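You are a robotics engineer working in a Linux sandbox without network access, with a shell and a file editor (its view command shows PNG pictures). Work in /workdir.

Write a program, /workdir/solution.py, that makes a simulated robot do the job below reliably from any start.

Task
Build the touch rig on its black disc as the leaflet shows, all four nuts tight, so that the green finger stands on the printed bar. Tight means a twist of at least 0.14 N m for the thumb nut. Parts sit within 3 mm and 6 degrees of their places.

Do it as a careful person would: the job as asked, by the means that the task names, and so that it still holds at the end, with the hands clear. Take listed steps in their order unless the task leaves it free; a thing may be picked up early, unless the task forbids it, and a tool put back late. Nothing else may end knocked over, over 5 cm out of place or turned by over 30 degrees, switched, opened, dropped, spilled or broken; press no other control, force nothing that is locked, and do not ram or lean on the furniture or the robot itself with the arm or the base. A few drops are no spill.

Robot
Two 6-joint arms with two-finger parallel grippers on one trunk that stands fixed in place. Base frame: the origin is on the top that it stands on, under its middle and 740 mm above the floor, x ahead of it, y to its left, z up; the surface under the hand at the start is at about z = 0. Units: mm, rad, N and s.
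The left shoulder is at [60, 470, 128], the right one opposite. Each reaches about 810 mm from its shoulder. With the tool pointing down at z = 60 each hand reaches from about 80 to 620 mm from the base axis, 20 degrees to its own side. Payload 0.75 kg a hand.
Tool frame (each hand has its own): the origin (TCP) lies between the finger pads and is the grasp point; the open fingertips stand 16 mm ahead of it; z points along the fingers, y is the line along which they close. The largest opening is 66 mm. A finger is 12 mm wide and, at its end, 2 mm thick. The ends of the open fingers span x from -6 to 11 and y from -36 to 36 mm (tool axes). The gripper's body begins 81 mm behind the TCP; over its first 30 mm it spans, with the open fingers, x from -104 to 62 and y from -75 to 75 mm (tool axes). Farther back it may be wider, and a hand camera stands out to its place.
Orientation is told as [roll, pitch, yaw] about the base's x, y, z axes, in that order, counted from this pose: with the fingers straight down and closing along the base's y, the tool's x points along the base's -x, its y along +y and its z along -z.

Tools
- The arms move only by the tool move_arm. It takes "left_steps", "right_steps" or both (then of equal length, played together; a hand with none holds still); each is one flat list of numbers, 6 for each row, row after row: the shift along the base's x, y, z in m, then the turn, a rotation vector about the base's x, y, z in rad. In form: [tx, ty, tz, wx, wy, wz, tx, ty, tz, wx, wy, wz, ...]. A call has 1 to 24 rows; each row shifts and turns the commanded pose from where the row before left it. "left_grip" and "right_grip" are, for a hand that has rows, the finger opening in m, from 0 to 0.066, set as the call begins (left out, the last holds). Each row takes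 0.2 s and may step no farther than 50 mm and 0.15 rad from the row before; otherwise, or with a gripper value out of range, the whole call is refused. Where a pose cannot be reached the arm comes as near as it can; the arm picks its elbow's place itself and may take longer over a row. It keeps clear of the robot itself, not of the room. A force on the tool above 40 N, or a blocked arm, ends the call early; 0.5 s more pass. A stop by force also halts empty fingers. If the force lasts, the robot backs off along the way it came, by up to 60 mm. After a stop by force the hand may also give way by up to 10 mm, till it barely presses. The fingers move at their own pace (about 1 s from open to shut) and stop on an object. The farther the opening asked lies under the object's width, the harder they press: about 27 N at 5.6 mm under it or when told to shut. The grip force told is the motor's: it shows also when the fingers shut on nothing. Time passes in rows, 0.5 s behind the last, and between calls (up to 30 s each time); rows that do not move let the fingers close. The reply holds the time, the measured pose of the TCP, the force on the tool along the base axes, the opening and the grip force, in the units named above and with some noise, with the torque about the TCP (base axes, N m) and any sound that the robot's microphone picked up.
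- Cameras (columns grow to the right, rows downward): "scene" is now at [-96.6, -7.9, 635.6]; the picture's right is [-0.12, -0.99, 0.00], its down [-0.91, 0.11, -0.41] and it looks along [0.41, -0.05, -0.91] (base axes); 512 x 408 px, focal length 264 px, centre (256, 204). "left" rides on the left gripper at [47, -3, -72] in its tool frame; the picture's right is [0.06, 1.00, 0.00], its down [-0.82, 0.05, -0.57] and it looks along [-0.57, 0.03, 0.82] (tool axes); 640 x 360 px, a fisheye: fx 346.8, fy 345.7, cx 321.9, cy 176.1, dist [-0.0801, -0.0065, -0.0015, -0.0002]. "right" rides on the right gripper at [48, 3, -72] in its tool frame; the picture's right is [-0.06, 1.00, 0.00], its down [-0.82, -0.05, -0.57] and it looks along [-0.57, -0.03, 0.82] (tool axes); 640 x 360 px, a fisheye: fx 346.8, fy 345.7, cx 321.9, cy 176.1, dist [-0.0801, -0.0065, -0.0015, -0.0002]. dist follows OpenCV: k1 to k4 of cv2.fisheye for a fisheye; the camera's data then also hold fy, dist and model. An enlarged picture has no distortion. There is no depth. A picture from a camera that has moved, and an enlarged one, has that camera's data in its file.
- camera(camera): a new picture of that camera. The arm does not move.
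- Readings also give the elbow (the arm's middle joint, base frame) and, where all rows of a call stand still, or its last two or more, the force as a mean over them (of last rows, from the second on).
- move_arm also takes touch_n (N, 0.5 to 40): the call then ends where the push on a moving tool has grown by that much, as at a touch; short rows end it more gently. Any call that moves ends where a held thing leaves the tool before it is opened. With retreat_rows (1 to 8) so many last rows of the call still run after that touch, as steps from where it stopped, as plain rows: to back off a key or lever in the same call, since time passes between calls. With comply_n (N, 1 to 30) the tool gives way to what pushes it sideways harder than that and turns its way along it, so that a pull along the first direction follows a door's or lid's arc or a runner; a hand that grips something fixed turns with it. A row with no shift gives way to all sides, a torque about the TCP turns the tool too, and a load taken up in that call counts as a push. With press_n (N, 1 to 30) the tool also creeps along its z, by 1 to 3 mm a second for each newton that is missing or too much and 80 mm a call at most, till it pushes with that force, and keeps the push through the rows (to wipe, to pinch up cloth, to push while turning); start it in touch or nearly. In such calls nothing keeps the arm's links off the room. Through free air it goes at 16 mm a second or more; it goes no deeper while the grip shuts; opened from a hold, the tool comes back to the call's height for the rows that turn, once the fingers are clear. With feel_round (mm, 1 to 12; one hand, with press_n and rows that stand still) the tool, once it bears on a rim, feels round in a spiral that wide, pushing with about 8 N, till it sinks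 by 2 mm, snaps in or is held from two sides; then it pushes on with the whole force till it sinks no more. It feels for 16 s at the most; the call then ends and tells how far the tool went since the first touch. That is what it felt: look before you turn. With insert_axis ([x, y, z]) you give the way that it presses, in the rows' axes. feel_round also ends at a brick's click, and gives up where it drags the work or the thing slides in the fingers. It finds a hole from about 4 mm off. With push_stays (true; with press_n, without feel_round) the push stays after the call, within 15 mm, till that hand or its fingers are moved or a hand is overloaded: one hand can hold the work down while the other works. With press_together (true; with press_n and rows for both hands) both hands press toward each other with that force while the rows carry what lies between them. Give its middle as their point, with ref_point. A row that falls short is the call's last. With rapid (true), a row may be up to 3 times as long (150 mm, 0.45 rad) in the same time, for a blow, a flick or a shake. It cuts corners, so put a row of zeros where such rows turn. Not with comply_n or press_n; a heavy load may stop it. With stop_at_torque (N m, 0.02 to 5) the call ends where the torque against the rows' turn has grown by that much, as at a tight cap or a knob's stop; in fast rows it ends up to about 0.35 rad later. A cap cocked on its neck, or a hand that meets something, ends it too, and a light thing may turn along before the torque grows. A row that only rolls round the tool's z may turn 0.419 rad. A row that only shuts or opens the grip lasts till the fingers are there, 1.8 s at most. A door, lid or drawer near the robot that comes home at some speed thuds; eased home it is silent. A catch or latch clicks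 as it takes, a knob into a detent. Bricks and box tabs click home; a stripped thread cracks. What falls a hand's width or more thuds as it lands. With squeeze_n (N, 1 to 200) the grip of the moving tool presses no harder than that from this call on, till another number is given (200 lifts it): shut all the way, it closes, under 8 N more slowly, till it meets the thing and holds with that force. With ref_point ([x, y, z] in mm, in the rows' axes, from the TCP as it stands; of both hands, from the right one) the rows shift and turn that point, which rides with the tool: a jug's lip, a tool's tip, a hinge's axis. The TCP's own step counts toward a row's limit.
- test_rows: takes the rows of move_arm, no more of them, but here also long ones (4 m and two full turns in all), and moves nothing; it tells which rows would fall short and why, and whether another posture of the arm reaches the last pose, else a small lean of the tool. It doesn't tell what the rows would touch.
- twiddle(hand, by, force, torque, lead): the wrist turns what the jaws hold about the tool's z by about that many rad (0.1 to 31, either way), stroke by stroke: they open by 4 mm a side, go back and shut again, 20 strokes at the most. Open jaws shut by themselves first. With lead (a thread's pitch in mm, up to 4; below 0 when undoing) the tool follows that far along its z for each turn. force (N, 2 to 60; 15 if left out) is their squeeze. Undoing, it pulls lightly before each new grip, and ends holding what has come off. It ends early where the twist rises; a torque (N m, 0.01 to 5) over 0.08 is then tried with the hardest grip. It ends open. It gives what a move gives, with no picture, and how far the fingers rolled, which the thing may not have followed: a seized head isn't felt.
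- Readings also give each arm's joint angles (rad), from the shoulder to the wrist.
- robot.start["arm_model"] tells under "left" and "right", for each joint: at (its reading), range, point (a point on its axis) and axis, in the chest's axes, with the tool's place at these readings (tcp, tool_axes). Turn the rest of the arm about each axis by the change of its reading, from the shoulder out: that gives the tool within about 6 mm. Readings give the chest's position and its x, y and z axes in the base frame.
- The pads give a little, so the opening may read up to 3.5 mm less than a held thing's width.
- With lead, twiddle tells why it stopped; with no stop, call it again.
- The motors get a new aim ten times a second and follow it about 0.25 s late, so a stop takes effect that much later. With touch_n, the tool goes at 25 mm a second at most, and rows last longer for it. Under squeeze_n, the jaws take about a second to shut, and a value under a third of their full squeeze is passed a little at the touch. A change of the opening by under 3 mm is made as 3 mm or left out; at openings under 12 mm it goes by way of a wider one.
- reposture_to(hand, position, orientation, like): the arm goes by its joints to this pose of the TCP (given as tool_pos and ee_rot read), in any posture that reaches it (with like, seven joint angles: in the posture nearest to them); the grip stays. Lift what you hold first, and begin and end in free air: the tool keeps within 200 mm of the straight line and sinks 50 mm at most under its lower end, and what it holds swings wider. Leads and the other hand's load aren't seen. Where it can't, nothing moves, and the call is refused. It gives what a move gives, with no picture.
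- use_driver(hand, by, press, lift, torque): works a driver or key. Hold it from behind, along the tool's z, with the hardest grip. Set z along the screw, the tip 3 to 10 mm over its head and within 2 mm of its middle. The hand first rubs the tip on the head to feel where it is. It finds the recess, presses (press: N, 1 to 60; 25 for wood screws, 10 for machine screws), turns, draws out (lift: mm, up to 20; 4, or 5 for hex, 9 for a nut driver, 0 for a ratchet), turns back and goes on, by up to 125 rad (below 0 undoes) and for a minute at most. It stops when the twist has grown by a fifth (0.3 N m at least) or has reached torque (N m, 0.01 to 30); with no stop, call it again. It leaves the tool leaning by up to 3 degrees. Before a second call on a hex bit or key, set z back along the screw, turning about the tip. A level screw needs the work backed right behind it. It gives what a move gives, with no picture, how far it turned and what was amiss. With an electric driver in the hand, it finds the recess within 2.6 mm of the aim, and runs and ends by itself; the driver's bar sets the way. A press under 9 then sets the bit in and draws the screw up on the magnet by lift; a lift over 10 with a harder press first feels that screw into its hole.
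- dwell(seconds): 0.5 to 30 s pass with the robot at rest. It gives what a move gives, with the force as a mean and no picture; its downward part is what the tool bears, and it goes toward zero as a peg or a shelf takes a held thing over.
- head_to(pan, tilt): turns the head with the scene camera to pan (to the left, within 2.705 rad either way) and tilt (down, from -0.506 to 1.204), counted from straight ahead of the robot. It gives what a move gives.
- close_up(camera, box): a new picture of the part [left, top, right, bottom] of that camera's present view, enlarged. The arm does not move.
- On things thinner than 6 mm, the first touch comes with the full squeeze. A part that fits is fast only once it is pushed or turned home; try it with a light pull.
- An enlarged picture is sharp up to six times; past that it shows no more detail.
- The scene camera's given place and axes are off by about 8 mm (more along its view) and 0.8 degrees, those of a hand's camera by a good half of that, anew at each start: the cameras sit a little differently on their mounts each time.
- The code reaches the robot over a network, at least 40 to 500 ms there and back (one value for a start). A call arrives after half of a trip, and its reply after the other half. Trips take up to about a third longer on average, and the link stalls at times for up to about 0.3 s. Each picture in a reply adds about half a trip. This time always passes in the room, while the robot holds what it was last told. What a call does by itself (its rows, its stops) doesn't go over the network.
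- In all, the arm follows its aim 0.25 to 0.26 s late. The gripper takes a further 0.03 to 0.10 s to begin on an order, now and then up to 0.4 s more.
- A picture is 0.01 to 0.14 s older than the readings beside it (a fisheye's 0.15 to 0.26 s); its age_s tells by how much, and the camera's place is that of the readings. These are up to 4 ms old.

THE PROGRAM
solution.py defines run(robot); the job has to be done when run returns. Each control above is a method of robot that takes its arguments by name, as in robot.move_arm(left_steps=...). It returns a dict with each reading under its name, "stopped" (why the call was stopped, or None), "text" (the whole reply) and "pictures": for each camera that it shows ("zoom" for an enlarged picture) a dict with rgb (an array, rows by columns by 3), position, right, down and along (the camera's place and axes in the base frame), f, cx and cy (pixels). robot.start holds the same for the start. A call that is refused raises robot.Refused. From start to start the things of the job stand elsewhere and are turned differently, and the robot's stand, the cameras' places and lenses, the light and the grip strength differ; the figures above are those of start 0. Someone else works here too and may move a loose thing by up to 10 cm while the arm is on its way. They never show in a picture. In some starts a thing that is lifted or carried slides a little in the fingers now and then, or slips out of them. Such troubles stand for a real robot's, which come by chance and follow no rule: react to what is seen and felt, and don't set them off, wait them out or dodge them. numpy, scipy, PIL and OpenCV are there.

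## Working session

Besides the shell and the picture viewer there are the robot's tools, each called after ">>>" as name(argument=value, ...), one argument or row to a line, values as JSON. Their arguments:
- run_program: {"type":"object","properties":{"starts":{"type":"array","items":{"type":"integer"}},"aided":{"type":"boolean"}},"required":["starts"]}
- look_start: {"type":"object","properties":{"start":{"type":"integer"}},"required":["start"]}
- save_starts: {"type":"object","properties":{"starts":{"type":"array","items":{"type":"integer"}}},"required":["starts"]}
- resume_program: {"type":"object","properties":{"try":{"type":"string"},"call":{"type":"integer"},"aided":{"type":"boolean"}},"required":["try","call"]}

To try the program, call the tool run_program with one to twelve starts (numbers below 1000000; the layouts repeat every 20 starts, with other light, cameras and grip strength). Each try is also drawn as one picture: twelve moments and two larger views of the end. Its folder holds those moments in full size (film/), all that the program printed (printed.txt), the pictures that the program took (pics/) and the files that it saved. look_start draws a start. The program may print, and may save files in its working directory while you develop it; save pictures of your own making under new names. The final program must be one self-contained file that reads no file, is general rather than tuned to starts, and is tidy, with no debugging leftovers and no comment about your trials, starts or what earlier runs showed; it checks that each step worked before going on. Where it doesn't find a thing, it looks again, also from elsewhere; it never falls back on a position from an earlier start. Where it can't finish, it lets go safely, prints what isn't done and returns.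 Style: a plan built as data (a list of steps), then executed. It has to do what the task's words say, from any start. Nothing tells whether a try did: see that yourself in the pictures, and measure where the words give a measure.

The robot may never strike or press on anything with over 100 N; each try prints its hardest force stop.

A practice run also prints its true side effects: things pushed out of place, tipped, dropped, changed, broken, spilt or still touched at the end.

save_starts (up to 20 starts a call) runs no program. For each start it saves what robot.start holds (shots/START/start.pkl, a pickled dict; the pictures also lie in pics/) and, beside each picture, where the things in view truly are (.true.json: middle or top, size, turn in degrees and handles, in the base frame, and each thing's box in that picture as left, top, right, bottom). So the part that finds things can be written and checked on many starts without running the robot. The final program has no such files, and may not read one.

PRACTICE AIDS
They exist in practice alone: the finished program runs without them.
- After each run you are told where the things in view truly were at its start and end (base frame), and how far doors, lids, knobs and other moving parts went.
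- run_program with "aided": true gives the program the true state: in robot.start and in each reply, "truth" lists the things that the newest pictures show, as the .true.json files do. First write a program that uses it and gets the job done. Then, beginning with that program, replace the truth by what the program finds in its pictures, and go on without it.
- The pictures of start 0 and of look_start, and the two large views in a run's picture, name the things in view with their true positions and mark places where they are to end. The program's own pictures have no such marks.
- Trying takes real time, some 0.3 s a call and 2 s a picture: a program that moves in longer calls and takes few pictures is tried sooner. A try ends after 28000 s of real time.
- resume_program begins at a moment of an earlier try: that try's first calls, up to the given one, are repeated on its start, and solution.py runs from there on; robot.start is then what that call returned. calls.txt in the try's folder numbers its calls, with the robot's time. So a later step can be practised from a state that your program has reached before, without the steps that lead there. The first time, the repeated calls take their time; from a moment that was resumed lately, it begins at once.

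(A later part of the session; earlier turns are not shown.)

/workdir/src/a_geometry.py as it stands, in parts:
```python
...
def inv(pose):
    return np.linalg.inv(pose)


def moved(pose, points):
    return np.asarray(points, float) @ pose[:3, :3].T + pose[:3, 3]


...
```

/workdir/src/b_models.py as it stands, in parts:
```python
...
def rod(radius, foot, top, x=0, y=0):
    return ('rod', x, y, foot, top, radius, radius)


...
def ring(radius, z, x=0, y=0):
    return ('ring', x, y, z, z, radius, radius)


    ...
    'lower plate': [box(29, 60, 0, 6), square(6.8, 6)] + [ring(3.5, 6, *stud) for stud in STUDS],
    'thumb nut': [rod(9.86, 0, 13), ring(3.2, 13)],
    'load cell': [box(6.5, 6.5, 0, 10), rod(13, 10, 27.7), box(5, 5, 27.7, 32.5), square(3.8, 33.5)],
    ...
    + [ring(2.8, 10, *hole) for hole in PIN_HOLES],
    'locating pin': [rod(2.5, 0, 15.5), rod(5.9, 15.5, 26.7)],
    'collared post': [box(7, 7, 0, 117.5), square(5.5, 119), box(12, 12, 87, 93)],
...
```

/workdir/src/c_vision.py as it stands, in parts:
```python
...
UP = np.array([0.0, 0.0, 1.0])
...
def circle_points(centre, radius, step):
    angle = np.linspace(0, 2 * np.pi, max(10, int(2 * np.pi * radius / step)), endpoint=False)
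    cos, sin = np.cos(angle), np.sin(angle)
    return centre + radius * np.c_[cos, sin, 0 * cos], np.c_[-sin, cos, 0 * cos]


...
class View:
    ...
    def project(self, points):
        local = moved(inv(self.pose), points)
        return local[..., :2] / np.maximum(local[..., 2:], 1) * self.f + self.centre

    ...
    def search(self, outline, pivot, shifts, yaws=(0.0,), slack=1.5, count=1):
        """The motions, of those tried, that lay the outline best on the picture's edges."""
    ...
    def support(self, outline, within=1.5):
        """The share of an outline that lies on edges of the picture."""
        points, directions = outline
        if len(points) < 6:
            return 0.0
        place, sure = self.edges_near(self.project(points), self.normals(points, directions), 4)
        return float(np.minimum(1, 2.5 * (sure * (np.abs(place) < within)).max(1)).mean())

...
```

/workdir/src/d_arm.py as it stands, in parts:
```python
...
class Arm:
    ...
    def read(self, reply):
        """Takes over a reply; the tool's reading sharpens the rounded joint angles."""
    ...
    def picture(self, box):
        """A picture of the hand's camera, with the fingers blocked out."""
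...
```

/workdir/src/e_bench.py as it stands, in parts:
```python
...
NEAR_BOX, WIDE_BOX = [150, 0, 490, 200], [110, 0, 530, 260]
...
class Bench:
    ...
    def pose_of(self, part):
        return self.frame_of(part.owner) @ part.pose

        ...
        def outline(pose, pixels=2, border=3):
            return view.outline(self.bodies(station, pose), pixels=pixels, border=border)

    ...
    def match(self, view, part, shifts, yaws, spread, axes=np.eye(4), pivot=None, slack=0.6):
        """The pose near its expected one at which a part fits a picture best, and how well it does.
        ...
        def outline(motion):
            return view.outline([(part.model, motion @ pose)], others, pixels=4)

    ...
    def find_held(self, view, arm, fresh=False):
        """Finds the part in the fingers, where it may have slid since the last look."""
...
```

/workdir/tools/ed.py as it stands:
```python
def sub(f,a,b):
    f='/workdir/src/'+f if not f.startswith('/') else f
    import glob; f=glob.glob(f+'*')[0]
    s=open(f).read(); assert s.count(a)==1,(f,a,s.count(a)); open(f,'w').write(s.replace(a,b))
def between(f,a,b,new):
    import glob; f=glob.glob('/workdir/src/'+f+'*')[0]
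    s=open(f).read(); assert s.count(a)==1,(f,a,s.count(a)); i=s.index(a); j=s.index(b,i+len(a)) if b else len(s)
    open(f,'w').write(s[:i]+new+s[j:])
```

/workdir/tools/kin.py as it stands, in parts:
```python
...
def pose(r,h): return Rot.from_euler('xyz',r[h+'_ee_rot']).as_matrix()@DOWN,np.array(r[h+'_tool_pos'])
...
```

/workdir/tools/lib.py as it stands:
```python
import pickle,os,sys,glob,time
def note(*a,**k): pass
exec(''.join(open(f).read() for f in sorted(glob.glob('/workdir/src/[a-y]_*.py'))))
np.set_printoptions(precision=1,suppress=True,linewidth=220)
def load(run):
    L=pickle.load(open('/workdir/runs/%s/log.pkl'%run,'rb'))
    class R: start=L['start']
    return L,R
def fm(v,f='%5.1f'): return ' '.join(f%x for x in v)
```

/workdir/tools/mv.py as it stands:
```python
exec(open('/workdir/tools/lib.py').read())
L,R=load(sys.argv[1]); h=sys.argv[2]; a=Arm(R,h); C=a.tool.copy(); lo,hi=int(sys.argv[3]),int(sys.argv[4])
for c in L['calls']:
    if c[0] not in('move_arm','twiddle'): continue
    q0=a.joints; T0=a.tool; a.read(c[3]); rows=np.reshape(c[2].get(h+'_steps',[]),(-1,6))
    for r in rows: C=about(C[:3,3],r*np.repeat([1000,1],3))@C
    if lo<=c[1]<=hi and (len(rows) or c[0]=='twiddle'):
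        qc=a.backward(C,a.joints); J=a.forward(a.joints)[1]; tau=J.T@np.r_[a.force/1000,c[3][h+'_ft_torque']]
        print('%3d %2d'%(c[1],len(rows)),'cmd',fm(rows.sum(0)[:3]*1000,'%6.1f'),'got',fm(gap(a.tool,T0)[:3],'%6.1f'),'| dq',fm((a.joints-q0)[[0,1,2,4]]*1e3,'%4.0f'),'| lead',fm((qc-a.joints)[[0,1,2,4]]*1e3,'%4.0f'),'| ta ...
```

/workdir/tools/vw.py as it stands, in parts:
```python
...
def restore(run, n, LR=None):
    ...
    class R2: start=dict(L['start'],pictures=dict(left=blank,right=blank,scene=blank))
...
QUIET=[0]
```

View /tmp/m.png

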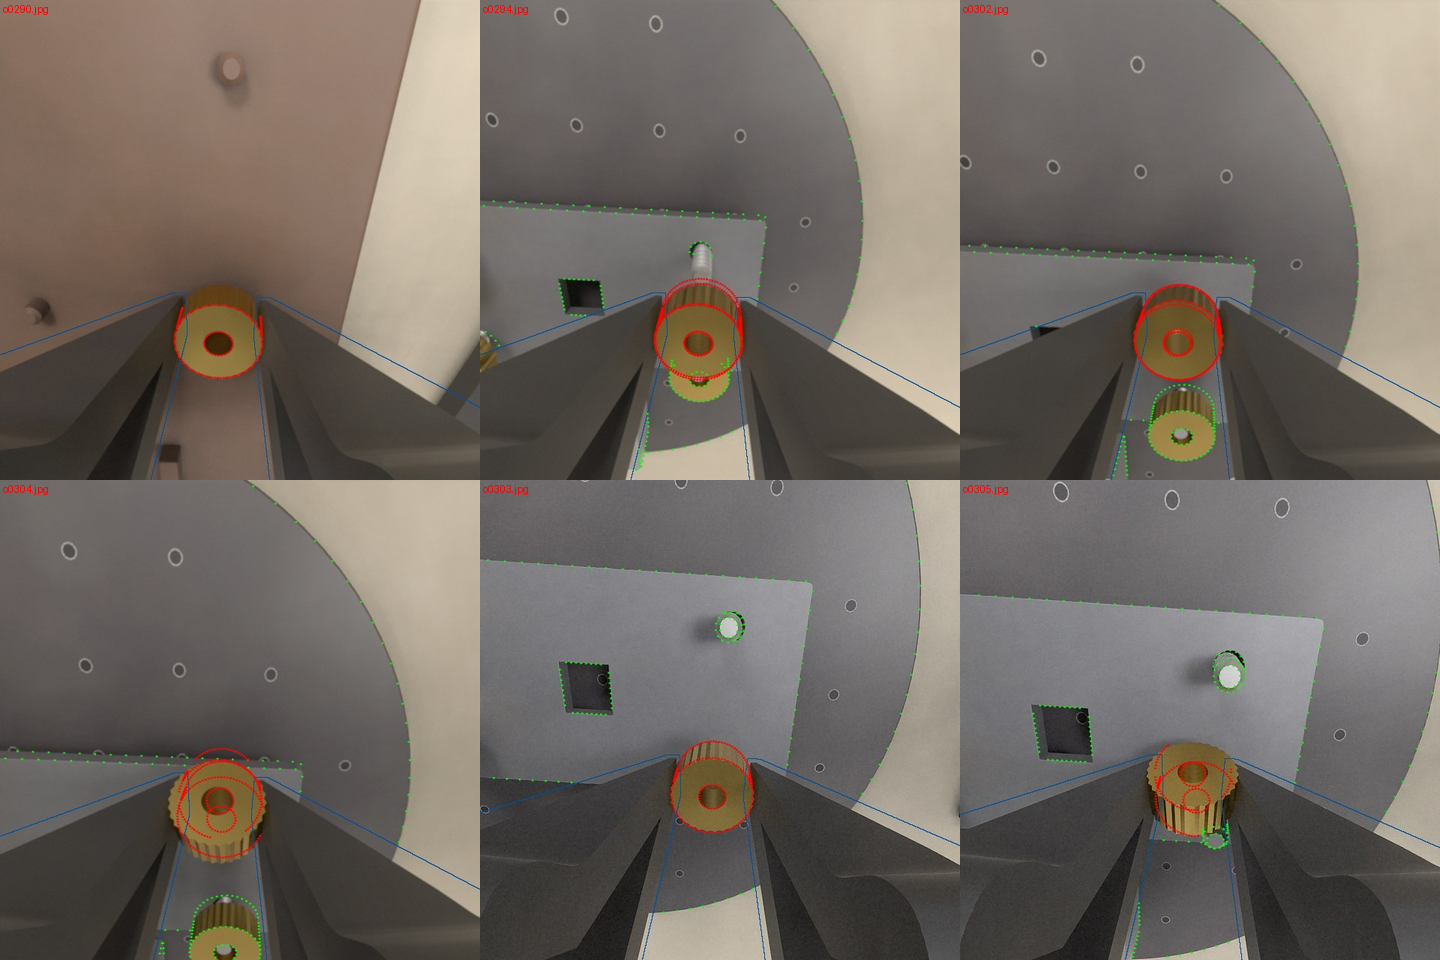

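```bash
cd /workdir && cat > /tmp/n1.py <<'E'
exec(open('/workdir/tools/vw.py').read())
import re
QUIET[0]=1
ims=[]
for run in ['028_start23','028_start5','028_start15','028_start7','028_start4']:
    LR=load(run); step=None; ns=[]
    for l in open('runs/%s/notes.txt'%run):
        m=re.match(r'(\d+) \d+s STEP (\d+)',l)
        if m: step=int(m[2])
        if ' held at' in l and step in (5,6,7,8): ns.append(int(l.split()[0]))
    for n in ns:
        b,c,pic=restore(run,n,LR); a=b.arms['left']; v=a.picture(NEAR_BOX); b.find_held(v,a,fresh=True); p=b.pose_of(a.held)
        res=[]
        for z in np.arange(-1,6,0.5):
            pts,d=circle_points(z*UP,9.86,0.7); pts=moved(p,pts); d=d@p[:3,:3].T
            tl=moved(inv(a.tool),pts); k=(tl[:,0]>a.held.pose[0,3]+6)
            res.append(v.support((pts[k],d[k]),1))
        print(run[4:],n,fm(res,'%3.1f'))
b,c,pic=restore('028_start11',309); ims.append(cv2.resize(pic['rgb'][300:520,200:420,::-1],None,fx=2.5,fy=2.5))
b,c,pic=restore('028_start10',308); ims.append(cv2.resize(pic['rgb'][300:520,200:420,::-1],None,fx=2.5,fy=2.5))
im=cv2.imread('runs/028_start14/pics/294_zoom.png'); ims.append(cv2.resize(im[270:325,120:175],(550,550),interpolation=cv2.INTER_CUBIC))
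cv2.imwrite('/tmp/m.png',np.hstack(ims))
E
python3 /tmp/n1.py
```

```text
start23 190 0.3 0.2 0.2 0.2 0.2 0.4 0.2 0.3 1.0 0.1 0.0 0.0 0.0 0.0
start23 239 0.1 0.1 0.2 0.1 0.3 0.4 0.1 0.6 1.0 0.0 0.0 0.0 0.0 0.0
start23 264 0.1 0.2 0.4 0.5 0.4 0.3 0.2 1.0 1.0 0.1 0.0 0.0 0.0 0.1
start23 290 0.3 0.2 0.2 0.2 0.4 0.4 0.1 0.2 1.0 0.9 0.0 0.0 0.0 0.1
start5 250 0.0 0.1 0.2 0.3 0.3 0.2 0.1 0.0 0.4 1.0 0.4 0.1 0.0 0.0
start5 289 0.0 0.2 0.3 0.5 0.3 0.2 0.1 0.6 1.0 0.6 0.1 0.0 0.1 0.1
start5 330 0.7 0.4 0.5 0.4 0.2 0.1 0.0 0.2 0.7 1.0 0.4 0.1 0.0 0.1
start5 365 0.4 0.6 0.7 0.6 0.2 0.1 0.1 0.6 1.0 0.7 0.2 0.0 0.0 0.0
start15 229 0.2 0.4 0.3 0.2 0.3 0.2 0.1 0.3 1.0 0.0 0.0 0.0 0.0 0.1
start15 265 0.2 0.3 0.4 0.2 0.4 0.4 0.0 0.2 1.0 0.3 0.0 0.0 0.0 0.1
start15 290 0.1 0.1 0.1 0.1 0.1 0.0 0.1 0.9 1.0 0.4 0.0 0.0 0.0 0.1
start15 328 0.1 0.1 0.2 0.3 0.2 0.0 0.0 0.3 1.0 0.9 0.2 0.0 0.0 0.0
start7 248 0.1 0.3 0.3 0.4 0.2 0.2 0.1 0.7 0.9 0.0 0.0 0.1 0.0 0.1
start7 329 0.2 0.3 0.3 0.2 0.3 0.5 0.0 0.4 1.0 0.0 0.0 0.1 0.1 0.0
start7 356 0.1 0.2 0.3 0.2 0.3 0.4 0.2 0.6 0.9 0.7 0.1 0.0 0.0 0.0
start7 478 0.0 0.1 0.3 0.5 0.6 0.3 0.2 0.8 1.0 0.3 0.0 0.0 0.0 0.0
start4 217 0.2 0.3 0.2 0.2 0.2 0.2 0.1 1.0 0.8 0.0 0.0 0.0 0.0 0.0
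start4 255 0.3 0.2 0.1 0.2 0.3 0.3 0.2 0.5 0.9 0.2 0.0 0.0 0.0 0.0
start4 278 0.2 0.4 0.3 0.2 0.2 0.2 0.4 0.3 0.1 0.8 0.9 0.2 0.0 0.0
start4 303 0.2 0.3 0.2 0.2 0.3 0.4 0.3 0.4 1.0 0.6 0.0 0.0 0.0 0.0
```

View /tmp/m.png

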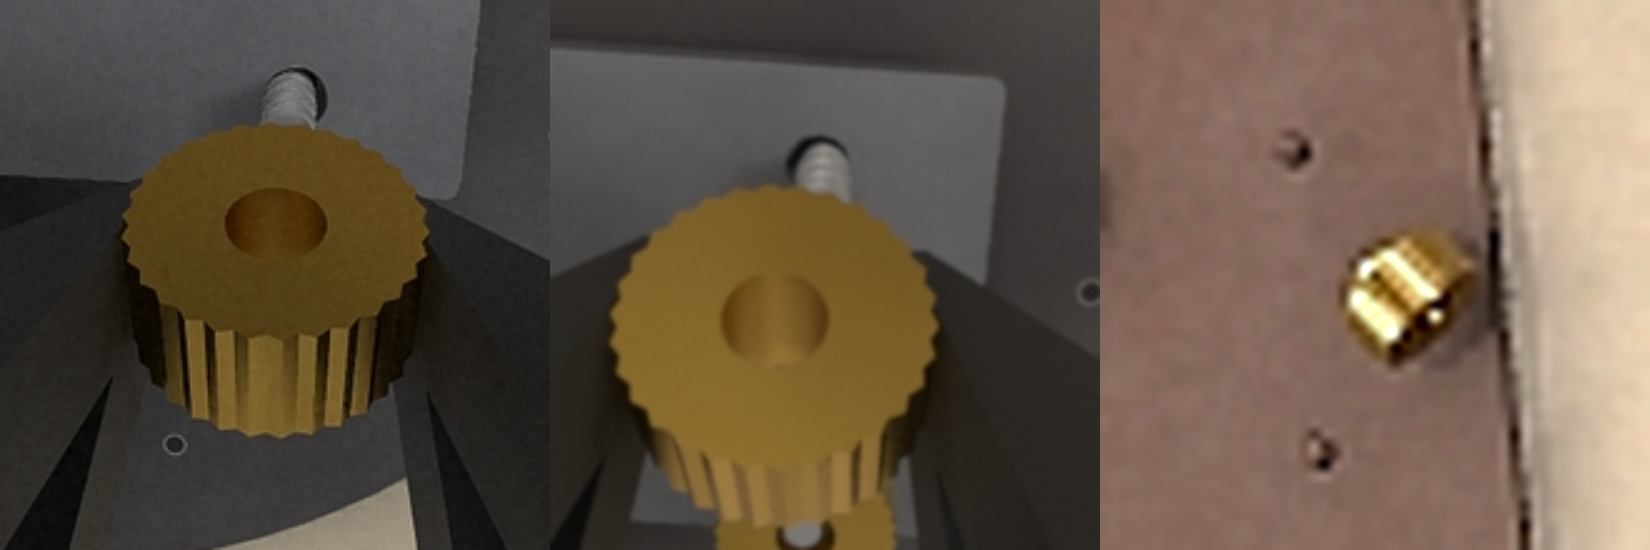

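```bash
cd /workdir && python3 - <<'E'
exec(open('/workdir/tools/ed.py').read())
sub('b_',"[rod(9.86, 0, 13), ring(3.2, 13)]","[rod(9.86, 3, 13), ring(3.2, 13), rod(6.5, 0, 3)]")
E
cat > tools/hv.py <<'E'
exec(open('/workdir/tools/vw.py').read())
import re
QUIET[0]=1
ims=[]; run=sys.argv[1]
LR=load(run); step=None; ns={}
for l in open('runs/%s/notes.txt'%run):
    m=re.match(r'(\d+) \d+s STEP (\d+)',l)
    if m: step=int(m[2])
    if ' seen d' in l and step in (0,4,5,13,14,15,16,20,22,23): ns.setdefault(step,int(l.split()[0]))
for n in ns.values():
    b,c,pic=restore(run,n,LR); a=b.arms[c[2]['camera']]; v=a.picture(NEAR_BOX); b.find_held(v,a,fresh=True); p=b.pose_of(a.held)
    im=np.clip(255*(v.rgb/255.)**.7,0,255).astype(np.uint8)[...,::-1].copy()
    u=v.project(v.outline([(a.held.model,p)],pixels=8)[0]); c0=(u.min(0)+u.max(0))/2; h=min(320,(u.max(0)-u.min(0)).max()/2+25); s=200/h
    im=cv2.warpAffine(im,np.array([[s,0,200-s*c0[0]],[0,s,200-s*c0[1]]]),(400,400),flags=cv2.INTER_CUBIC)
    for q in (u-c0)*s+200: cv2.circle(im,tuple((q*16).astype(int).tolist()),14,(0,0,255),-1,cv2.LINE_AA,4)
    ims.append(im)
ims+=[ims[0]*0]*(12-len(ims))
cv2.imwrite('/tmp/m.png',np.vstack([np.hstack(ims[i:i+4]) for i in (0,4,8)]))
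E
python3 tools/hv.py 028_start23
```

```text
(no output)
```

View /tmp/m.png

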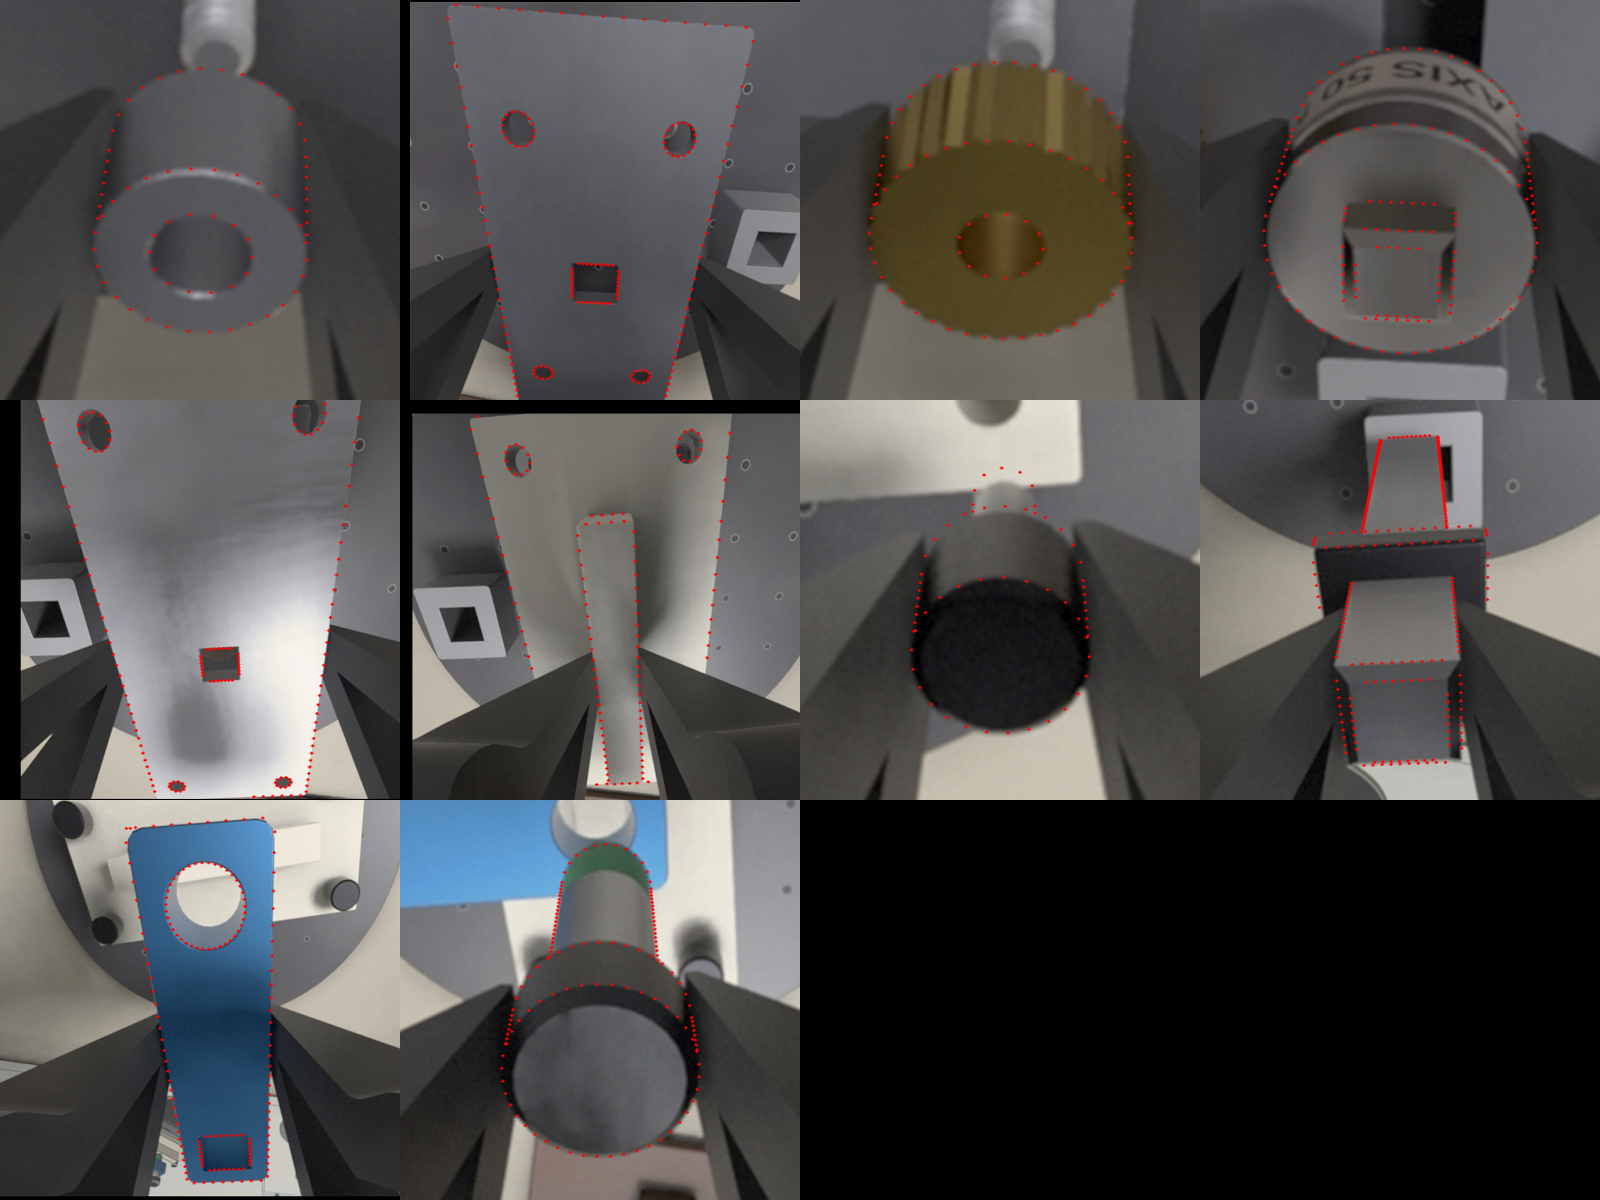

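```bash
cd /workdir && cat > /tmp/n1.py <<'E'
exec(open('/workdir/tools/vw.py').read())
import re
QUIET[0]=1
R1=[];R2=[];R3=[]
for run in ['028_start23','028_start5','028_start15','028_start7']:
    LR=load(run); step=None; ns={}
    for l in open('runs/%s/notes.txt'%run):
        m=re.match(r'(\d+) \d+s STEP (\d+)',l)
        if m: step=int(m[2])
        if ' seen d' in l and step in (16,17,18,19): ns.setdefault(step,int(l.split()[0]))
    for n in ns.values():
        b,c,pic=restore(run,n,LR); a=b.arms['right']; v=a.picture(NEAR_BOX); p=b.pose_of(a.held)
        def scan(r,zs):
            res=[]
            for z in zs:
                pts,d=circle_points(z*UP,r,0.25); k=(moved(a.held.pose,pts)-moved(a.held.pose,z*UP))[:,0]>0.6*r; pts=moved(p,pts); d=d@p[:3,:3].T
                res.append(v.support((pts[k],d[k]),1))
            return res
        R1.append(scan(2.5,np.arange(-1,6,0.5))); R2.append(scan(5.9,np.arange(13,19,0.5))); R3.append(scan(5.9,np.arange(24,29,0.5)))
        print(run[4:],n,fm(R1[-1],'%3.1f'),'|',fm(R2[-1],'%3.1f'))
print(fm(np.mean(R3,0),'%3.1f'))
E
python3 /tmp/n1.py; grep -h "match locating" runs/028_start{23,5,15,7}/notes.txt | awk -F'r=\\[' '{split($2,a," "); if (a[2]>1.5||a[2]<-1.5) print}' | cut -c1-110 | head -20
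```

```text
start23 738 0.0 0.0 0.0 0.0 0.0 0.1 0.2 0.7 0.7 0.6 0.1 0.1 0.1 0.1 | 0.0 0.1 0.1 0.1 0.1 0.0 0.2 0.8 0.9 0.3 0.1 0.0
start23 775 0.0 0.0 0.0 0.0 0.0 0.0 0.2 1.0 1.0 0.3 0.1 0.0 0.0 0.0 | 0.2 0.1 0.0 0.0 0.0 0.0 0.9 1.0 0.5 0.0 0.0 0.0
start23 801 0.1 0.1 0.1 0.0 0.0 0.0 0.0 1.0 1.0 0.6 0.1 0.0 0.0 0.0 | 0.2 0.2 0.0 0.0 0.0 0.0 0.0 1.0 0.9 0.2 0.1 0.0
start23 838 0.0 0.0 0.0 0.0 0.0 0.0 0.0 0.0 0.0 0.0 0.0 0.0 0.0 0.0 | 0.7 0.7 0.6 0.7 0.7 0.7 0.8 0.8 0.8 0.8 0.8 0.7
start5 813 0.5 0.3 0.0 0.0 0.0 0.0 1.0 1.0 0.3 0.1 0.0 0.0 0.0 0.0 | 0.1 0.2 0.3 0.2 0.0 0.0 1.0 0.9 0.1 0.0 0.0 0.0
start5 841 0.0 0.0 0.0 0.0 0.0 0.1 0.4 0.7 0.9 0.4 0.3 0.2 0.1 0.2 | 0.2 0.1 0.1 0.0 0.0 0.1 0.7 1.0 0.4 0.1 0.0 0.0
start5 882 0.0 0.0 0.0 0.0 0.0 0.0 0.2 1.0 1.0 0.4 0.2 0.1 0.1 0.1 | 0.1 0.1 0.0 0.0 0.0 0.0 1.0 1.0 0.6 0.1 0.0 0.0
start5 906 0.0 0.0 0.0 0.1 0.1 0.1 0.1 0.1 0.1 0.1 0.1 0.1 0.1 0.1 | 1.0 1.0 1.0 1.0 1.0 1.0 1.0 1.0 1.0 1.0 1.0 1.0
start15 778 0.1 0.1 0.2 0.2 0.3 0.3 0.5 0.8 0.7 0.5 0.1 0.1 0.2 0.2 | 0.2 0.2 0.2 0.2 0.1 0.2 0.4 0.9 0.8 0.2 0.2 0.1
start15 800 0.4 0.5 0.5 0.3 0.0 0.0 0.7 1.0 1.0 0.3 0.0 0.0 0.0 0.0 | 0.1 0.1 0.1 0.0 0.0 0.0 0.8 1.0 0.7 0.1 0.0 0.0
start15 832 0.0 0.0 0.0 0.0 0.0 0.0 0.1 0.7 1.0 0.6 0.2 0.1 0.0 0.0 | 0.3 0.2 0.1 0.0 0.0 0.0 0.0 1.0 1.0 0.3 0.1 0.0
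start15 863 0.4 0.5 0.5 0.5 0.5 0.5 0.4 0.4 0.4 0.4 0.6 0.6 0.6 0.5 | 1.0 1.0 1.0 1.0 1.0 1.0 1.0 1.0 1.0 1.0 1.0 1.0
start7 999 0.0 0.0 0.0 0.0 0.0 0.0 1.0 1.0 0.2 0.0 0.3 0.3 0.2 0.3 | 0.1 0.2 0.2 0.0 0.0 0.4 1.0 0.3 0.0 0.0 0.0 0.0
start7 1066 0.0 0.0 0.0 0.0 0.0 0.1 1.0 1.0 0.5 0.2 0.1 0.1 0.1 0.0 | 0.1 0.1 0.0 0.0 0.0 0.1 1.0 1.0 0.1 0.0 0.0 0.0
start7 1113 0.0 0.0 0.0 0.0 0.0 1.0 1.0 0.1 0.0 0.0 0.1 0.3 0.3 0.4 | 0.2 0.0 0.0 0.0 0.0 1.0 1.0 0.0 0.0 0.0 0.1 0.2
start7 1173 0.1 0.2 0.2 0.2 0.2 0.2 0.2 0.1 0.1 0.1 0.1 0.1 0.0 0.0 | 0.9 0.9 0.9 0.9 0.9 0.9 0.9 0.9 0.9 0.9 0.9 0.7
0.3 0.3 0.3 0.2 0.3 0.7 0.7 0.3 0.1 0.3
738 1136s match locating pin support=0.97 d=[-0.56 -0.02 0.42] r=[0.19 -2.21 -0.00]
775 1185s match locating pin support=0.92 d=[-0.34 -0.04 0.07] r=[0.02 -2.01 -0.00]
801 1223s match locating pin support=0.97 d=[-0.46 -0.02 0.04] r=[0.08 -1.91 0.00]
813 1227s match locating pin support=0.96 d=[-0.26 -0.00 0.04] r=[-0.06 -1.98 -0.00]
841 1267s match locating pin support=0.97 d=[-0.29 0.05 0.05] r=[-0.06 -1.51 -0.00]
882 1320s match locating pin support=0.96 d=[-0.32 0.01 -0.00] r=[-0.05 -1.59 0.00]
800 1227s match locating pin support=0.97 d=[-0.33 -0.03 0.06] r=[0.02 -1.92 -0.00]
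832 1271s match locating pin support=0.98 d=[-0.45 0.02 0.14] r=[-0.08 -2.06 -0.00]
999 1334s match locating pin support=0.90 d=[-0.15 -0.02 0.11] r=[-0.03 -1.89 -0.00]
1113 1482s match locating pin support=0.90 d=[-0.10 -0.04 0.06] r=[0.08 -1.66 0.00]
1124 1493s match locating pin support=0.96 d=[-0.24 0.01 -2.30] r=[-0.02 2.38 -0.00]
```

```bash
cd /workdir && python3 - <<'E'
exec(open('/workdir/tools/ed.py').read())
sub('b_',"[rod(2.5, 0, 15.5), rod(5.9, 15.5, 26.7)]","[rod(1, 0, 2.7), rod(2.5, 2.7, 16.4), rod(5.9, 16.4, 26.7)]")
E
grep -E "aligned|TROUBLE|STEP" runs/028_start12/notes.txt | tail -22 | cut -c1-110; n=$(grep TROUBLE runs/028_start12/notes.txt | tail -2 | head -1 | cut -d' ' -f1); python3 tools/mv.py 028_start12 left $((n-34)) $n;  python3 tools/mv.py 028_start12 right $((n-34)) $n
```

```text
205 264s aligned d=[-1.06 -0.15 39.9] r=[-0.47 -0.14 -0.09] F=[-1.00 4.7 1.90]
210 269s aligned d=[-0.05 0.17 38.7] r=[-0.86 -0.31 0.02] F=[2.70 -9.2 3.6]
222 285s STEP 3 spacer cpu=23.33
242 314s aligned d=[0.24 1.04 34.5] r=[0.24 0.14 0.02] F=[0.70 -5.6 4.0]
251 324s aligned d=[-0.33 -1.09 38.3] r=[0.01 -0.07 -0.47] F=[-1.70 7.5 -0.50]
257 330s aligned d=[-0.24 0.27 36.9] r=[-0.97 -0.27 -0.08] F=[3.8 -11.5 1.20]
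281 360s STEP 4 lower plate cpu=27.75
297 387s aligned d=[0.88 1.47 24.4] r=[0.22 -0.04 -0.19] F=[2.20 -6.0 3.2]
306 397s aligned d=[1.22 0.74 25.3] r=[-0.09 -0.15 -0.19] F=[1.00 -2.40 -3.0]
315 405s aligned d=[0.83 0.38 25.5] r=[-0.47 -0.26 -0.18] F=[-0.10 0.10 -3.2]
320 411s aligned d=[0.47 2.52 23.0] r=[-0.25 -0.26 -0.35] F=[2.00 -12.4 3.1]
322 413s TROUBLE the hand does not come to rest over the place of the lower plate
333 428s aligned d=[0.69 1.76 23.4] r=[0.17 0.01 -0.04] F=[-2.90 12.7 -0.50]
338 433s aligned d=[1.12 1.24 24.3] r=[0.03 -0.12 -0.01] F=[3.8 -10.5 -1.10]
347 441s aligned d=[0.98 0.11 24.7] r=[-0.53 -0.20 -0.08] F=[4.4 -15.7 -0.70]
356 450s aligned d=[1.28 0.35 26.2] r=[-0.64 -0.33 -0.05] F=[2.10 -8.2 -2.70]
358 453s TROUBLE the hand does not come to rest over the place of the lower plate
366 463s aligned d=[1.28 -0.39 24.0] r=[0.05 -0.08 -0.11] F=[-1.90 6.3 0.00]
373 470s aligned d=[0.91 0.53 24.4] r=[-0.73 -0.32 0.11] F=[5.0 -18.9 -3.1]
382 480s aligned d=[1.02 -0.41 28.9] r=[-0.60 -0.21 0.30] F=[-1.30 6.0 -0.20]
391 489s aligned d=[1.04 1.19 24.6] r=[-0.09 -0.21 -0.14] F=[-2.70 8.0 -1.50]
393 492s TROUBLE the hand does not come to rest over the place of the lower plate
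324 10 cmd   -2.0    4.3  -62.6 got   -0.1    2.7  -37.6 | dq   -1    2  123 -138 | lead   23   14  -38   22 | tau  -0.2  -1.3  -1.3  -0.2
326  4 cmd    0.3   -0.7  -11.7 got   -0.4   -0.8  -12.0 | dq    0    8   27  -42 | lead   22   12  -36   21 | tau   0.5  -1.3  -1.3  -0.2
327  3 cmd    0.1   -0.1   -6.2 got    0.7   -0.9   -6.8 | dq   -1    9    7  -18 | lead   23   12  -38   29 | tau  -0.3  -1.3  -1.1  -0.0
329  3 cmd    0.0    0.6   -6.0 got   -0.2    1.0   -5.6 | dq   -1    6    9   -9 | lead   23   14  -41   29 | tau  -0.0  -2.1  -1.8  -0.3
330  2 cmd   -0.4   -0.4   -1.9 got   -0.1    0.8   -1.7 | dq   -0    0    6   -4 | lead   24   17  -46   31 | tau   0.0  -1.8  -1.7  -0.3
331  2 cmd   -0.1   -1.2    0.0 got   -0.1   -0.0   -1.0 | dq    0    2   -0   -0 | lead   25   15  -46   26 | tau  -0.2  -0.4   1.4   1.4
332  2 cmd   -0.2   -0.1   -0.0 got    0.0   -0.0   -0.2 | dq   -0    1   -0    0 | lead   25   15  -45   25 | tau  -0.2  -0.0   1.2   1.1
333  2 cmd   -0.1    0.0   -0.0 got   -0.3    0.3   -1.1 | dq    0    2    0    0 | lead   25   13  -46   25 | tau  -0.2   1.1   3.8   2.5
334  4 cmd    2.2   -5.1   33.2 got    1.1   -3.7   11.4 | dq    1    2  -43   40 | lead   23  -25  -54   34 | tau  -0.1   3.9   2.5  -0.1
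335  2 cmd   -1.4    5.3  -11.1 got   -0.8    3.3   -4.7 | dq    0   -1   18   -8 | lead   23  -25  -32   18 | tau  -0.4  -0.4  -4.6  -3.4
337  2 cmd    0.2   -0.5   -8.0 got    0.1   -0.0   -5.2 | dq   -0   -1   19  -27 | lead   23  -19  -34   18 | tau  -0.3  -0.5  -4.0  -2.8
338  2 cmd   -0.4   -1.0   -0.0 got   -0.1   -0.0   -0.8 | dq    0   -1    4   -5 | lead   24  -18  -38   19 | tau  -0.5   0.1  -2.5  -1.8
339  4 cmd    1.4   -3.5   17.7 got    0.4   -2.6   10.3 | dq    0   -1  -34   35 | lead   23  -26  -49   27 | tau  -0.3   3.6   2.1  -0.2
340  2 cmd   -1.2    4.7  -11.1 got   -0.7    2.8   -7.0 | dq    0   -0   25  -20 | lead   23  -22  -41   28 | tau  -0.4   0.3  -3.6  -2.9
342  2 cmd    0.3   -0.8   -3.7 got    0.5   -0.4   -0.7 | dq   -1   -1    4   -8 | lead   24  -19  -37   21 | tau   0.2  -0.3  -4.0  -2.9
343  2 cmd   -0.4   -0.7   -1.4 got    0.1   -0.3   -2.3 | dq    0   -0    8  -13 | lead   25  -19  -41   24 | tau   0.1  -0.3  -4.0  -2.9
344  2 cmd   -0.2   -0.3   -0.0 got   -0.5   -0.1   -0.1 | dq    1   -0    1   -1 | lead   24  -18  -42   25 | tau  -0.3   1.0  -1.5  -1.6
345  1 cmd   -0.1   -0.2   -0.0 got    0.0   -0.0    0.2 | dq   -0   -0   -0    0 | lead   24  -18  -42   23 | tau  -0.3   1.4  -0.4  -1.0
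346  1 cmd   -0.1   -0.1   -0.0 got    0.0   -0.3    0.1 | dq    0   -0    0   -2 | lead   24  -18  -42   25 | tau  -0.2   0.0  -2.7  -2.0
347  1 cmd   -0.1    0.1   -0.0 got    0.0   -0.1   -0.1 | dq   -0   -1    1   -2 | lead   24  -17  -43   27 | tau  -0.2  -0.5  -4.1  -2.9
348  4 cmd    1.6   -2.4   17.0 got    0.8   -1.9   11.5 | dq   -0   -0  -40   45 | lead   23  -22  -53   34 | tau  -0.0   3.6   2.7   0.3
349  2 cmd   -1.3    4.9  -10.9 got   -0.7    3.6   -5.8 | dq    0   -1   22  -12 | lead   23  -18  -43   29 | tau  -0.4  -0.1  -3.6  -2.9
351  3 cmd    0.5   -1.3   -4.9 got    0.1   -0.6   -4.5 | dq    0   -1   17  -27 | lead   23  -18  -41   25 | tau  -0.7  -0.3  -4.2  -3.0
352  2 cmd   -0.3   -1.0   -0.3 got   -0.3    0.2   -0.4 | dq    0   -0    2   -2 | lead   24  -18  -43   22 | tau  -0.3   0.5  -1.9  -1.7
353  2 cmd   -0.2   -0.4   -0.0 got    0.4   -1.6    0.4 | dq   -0   -1   -0   -8 | lead   24  -17  -43   28 | tau   0.2   0.0  -3.9  -2.9
354  1 cmd   -0.2    0.5   -0.4 got    0.1    0.4    0.0 | dq    0    0   -0    2 | lead   24  -17  -41   27 | tau  -0.3   2.2   1.1  -0.4
355  1 cmd    0.1    0.2   -0.3 got   -0.0    0.0    0.3 | dq    0   -1    0   -0 | lead   24  -16  -41   26 | tau  -0.5   0.6  -1.5  -1.6
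356  1 cmd   -0.0    0.2   -0.4 got    0.0    0.1    0.1 | dq   -0   -0    0    0 | lead   24  -16  -39   25 | tau   0.0   0.9  -1.5  -1.6
357  3 cmd    1.4   -2.7   16.3 got   -0.2   -0.5    8.6 | dq    0    0  -30   40 | lead   22  -16  -65   42 | tau  -0.0   3.5   2.4   0.0
358  2 cmd   -1.1    4.4  -19.1 got   -0.0    1.2    0.5 | dq   -0   -1   -0    6 | lead   23    9  -41   23 | tau  -0.1  -1.8  -2.7  -1.1
```

```bash
cd /workdir && cat > tools/st.py <<'E'
import sys,re,glob,collections,numpy as np
A=collections.defaultdict(list); P=collections.defaultdict(list); F=collections.defaultdict(list)
DEPTH={'spacer':35,'lower plate':23,'thumb nut':11.5,'load cell':10,'upper plate':5.5,'locating pin':15.5,'collared post':25,'finger arm':26,'test finger':39.5,'printed bar':0}
for d in sorted(sum((glob.glob('/workdir/runs/%s*'%a) for a in sys.argv[1:]),[])):
    for l in open(d+'/notes.txt'):
        m=re.match(r'(\d+) (\d+)s (\w+)(.*)',l)
        if not m: continue
        t,r=m[3],m[4]
        v=re.search(r' d=\[(.*?)\]',r); v=v and np.array(v[1].split(),float)
        if t=='STEP': kind=' '.join(r.split()[1:-1]); first=True; off=None; pushed=False; felt=False
        if t=='aligned': off=np.hypot(*v[:2]); A[first].append(off); first=False; pushed=False
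        if t=='push': pushed=True
        if t=='felt': felt=True
        if t=='seen' or t=='TROUBLE':
            home=max(2.6,DEPTH[kind]/4.5) if kind not in('locating pin','test finger') else 13.6
            ok=t=='seen' and v[2]<home
            if pushed and off is not None: P[kind].append((off,ok)); off=None
            if felt: F[kind].append(ok); felt=False
for k,v in A.items(): print('first' if k else 'later',len(v),np.round(np.percentile(v,[25,50,75,90]),2))
for k,v in P.items():
    v=np.array(v); print(k,*['%.1f-%.1f:%d/%d'%(a,b,v[(v[:,0]>=a)&(v[:,0]<b),1].sum(),((v[:,0]>=a)&(v[:,0]<b)).sum()) for a,b in((0,.3),(.3,.6),(.6,9))],'feel %d/%d'%(sum(F[k]),len(F[k])))
E
python3 tools/st.py 027; python3 tools/st.py 028
```

```text
first 74 [0.41 0.7  1.19 1.43]
later 99 [0.4  0.65 1.05 1.57]
spacer 0.0-0.3:8/10 0.3-0.6:16/20 0.6-9.0:6/7 feel 14/14
lower plate 0.0-0.3:1/1 0.3-0.6:3/4 0.6-9.0:0/0 feel 1/1
thumb nut 0.0-0.3:2/3 0.3-0.6:6/11 0.6-9.0:0/3 feel 8/9
load cell 0.0-0.3:1/1 0.3-0.6:2/2 0.6-9.0:0/0 feel 0/0
upper plate 0.0-0.3:1/1 0.3-0.6:1/1 0.6-9.0:1/1 feel 0/0
locating pin 0.0-0.3:4/4 0.3-0.6:7/7 0.6-9.0:1/1 feel 0/0
collared post 0.0-0.3:0/0 0.3-0.6:1/4 0.6-9.0:0/0 feel 2/3
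finger arm 0.0-0.3:0/0 0.3-0.6:2/2 0.6-9.0:1/1 feel 2/2
test finger 0.0-0.3:0/0 0.3-0.6:0/0 0.6-9.0:3/3 feel 0/0
first 133 [0.37 0.63 1.12 1.5 ]
later 161 [0.37 0.67 1.07 1.6 ]
spacer 0.0-0.3:8/15 0.3-0.6:19/36 0.6-9.0:3/4 feel 14/18
lower plate 0.0-0.3:0/0 0.3-0.6:8/10 0.6-9.0:0/0 feel 2/2
thumb nut 0.0-0.3:5/18 0.3-0.6:15/26 0.6-9.0:0/2 feel 11/15
load cell 0.0-0.3:2/3 0.3-0.6:0/1 0.6-9.0:0/0 feel 2/2
upper plate 0.0-0.3:1/1 0.3-0.6:3/3 0.6-9.0:0/0 feel 0/0
locating pin 0.0-0.3:4/4 0.3-0.6:11/13 0.6-9.0:1/1 feel 0/0
collared post 0.0-0.3:1/1 0.3-0.6:3/3 0.6-9.0:0/0 feel 0/0
finger arm 0.0-0.3:1/1 0.3-0.6:2/2 0.6-9.0:1/1 feel 0/0
test finger 0.0-0.3:0/0 0.3-0.6:0/0 0.6-9.0:4/4 feel 0/0
```

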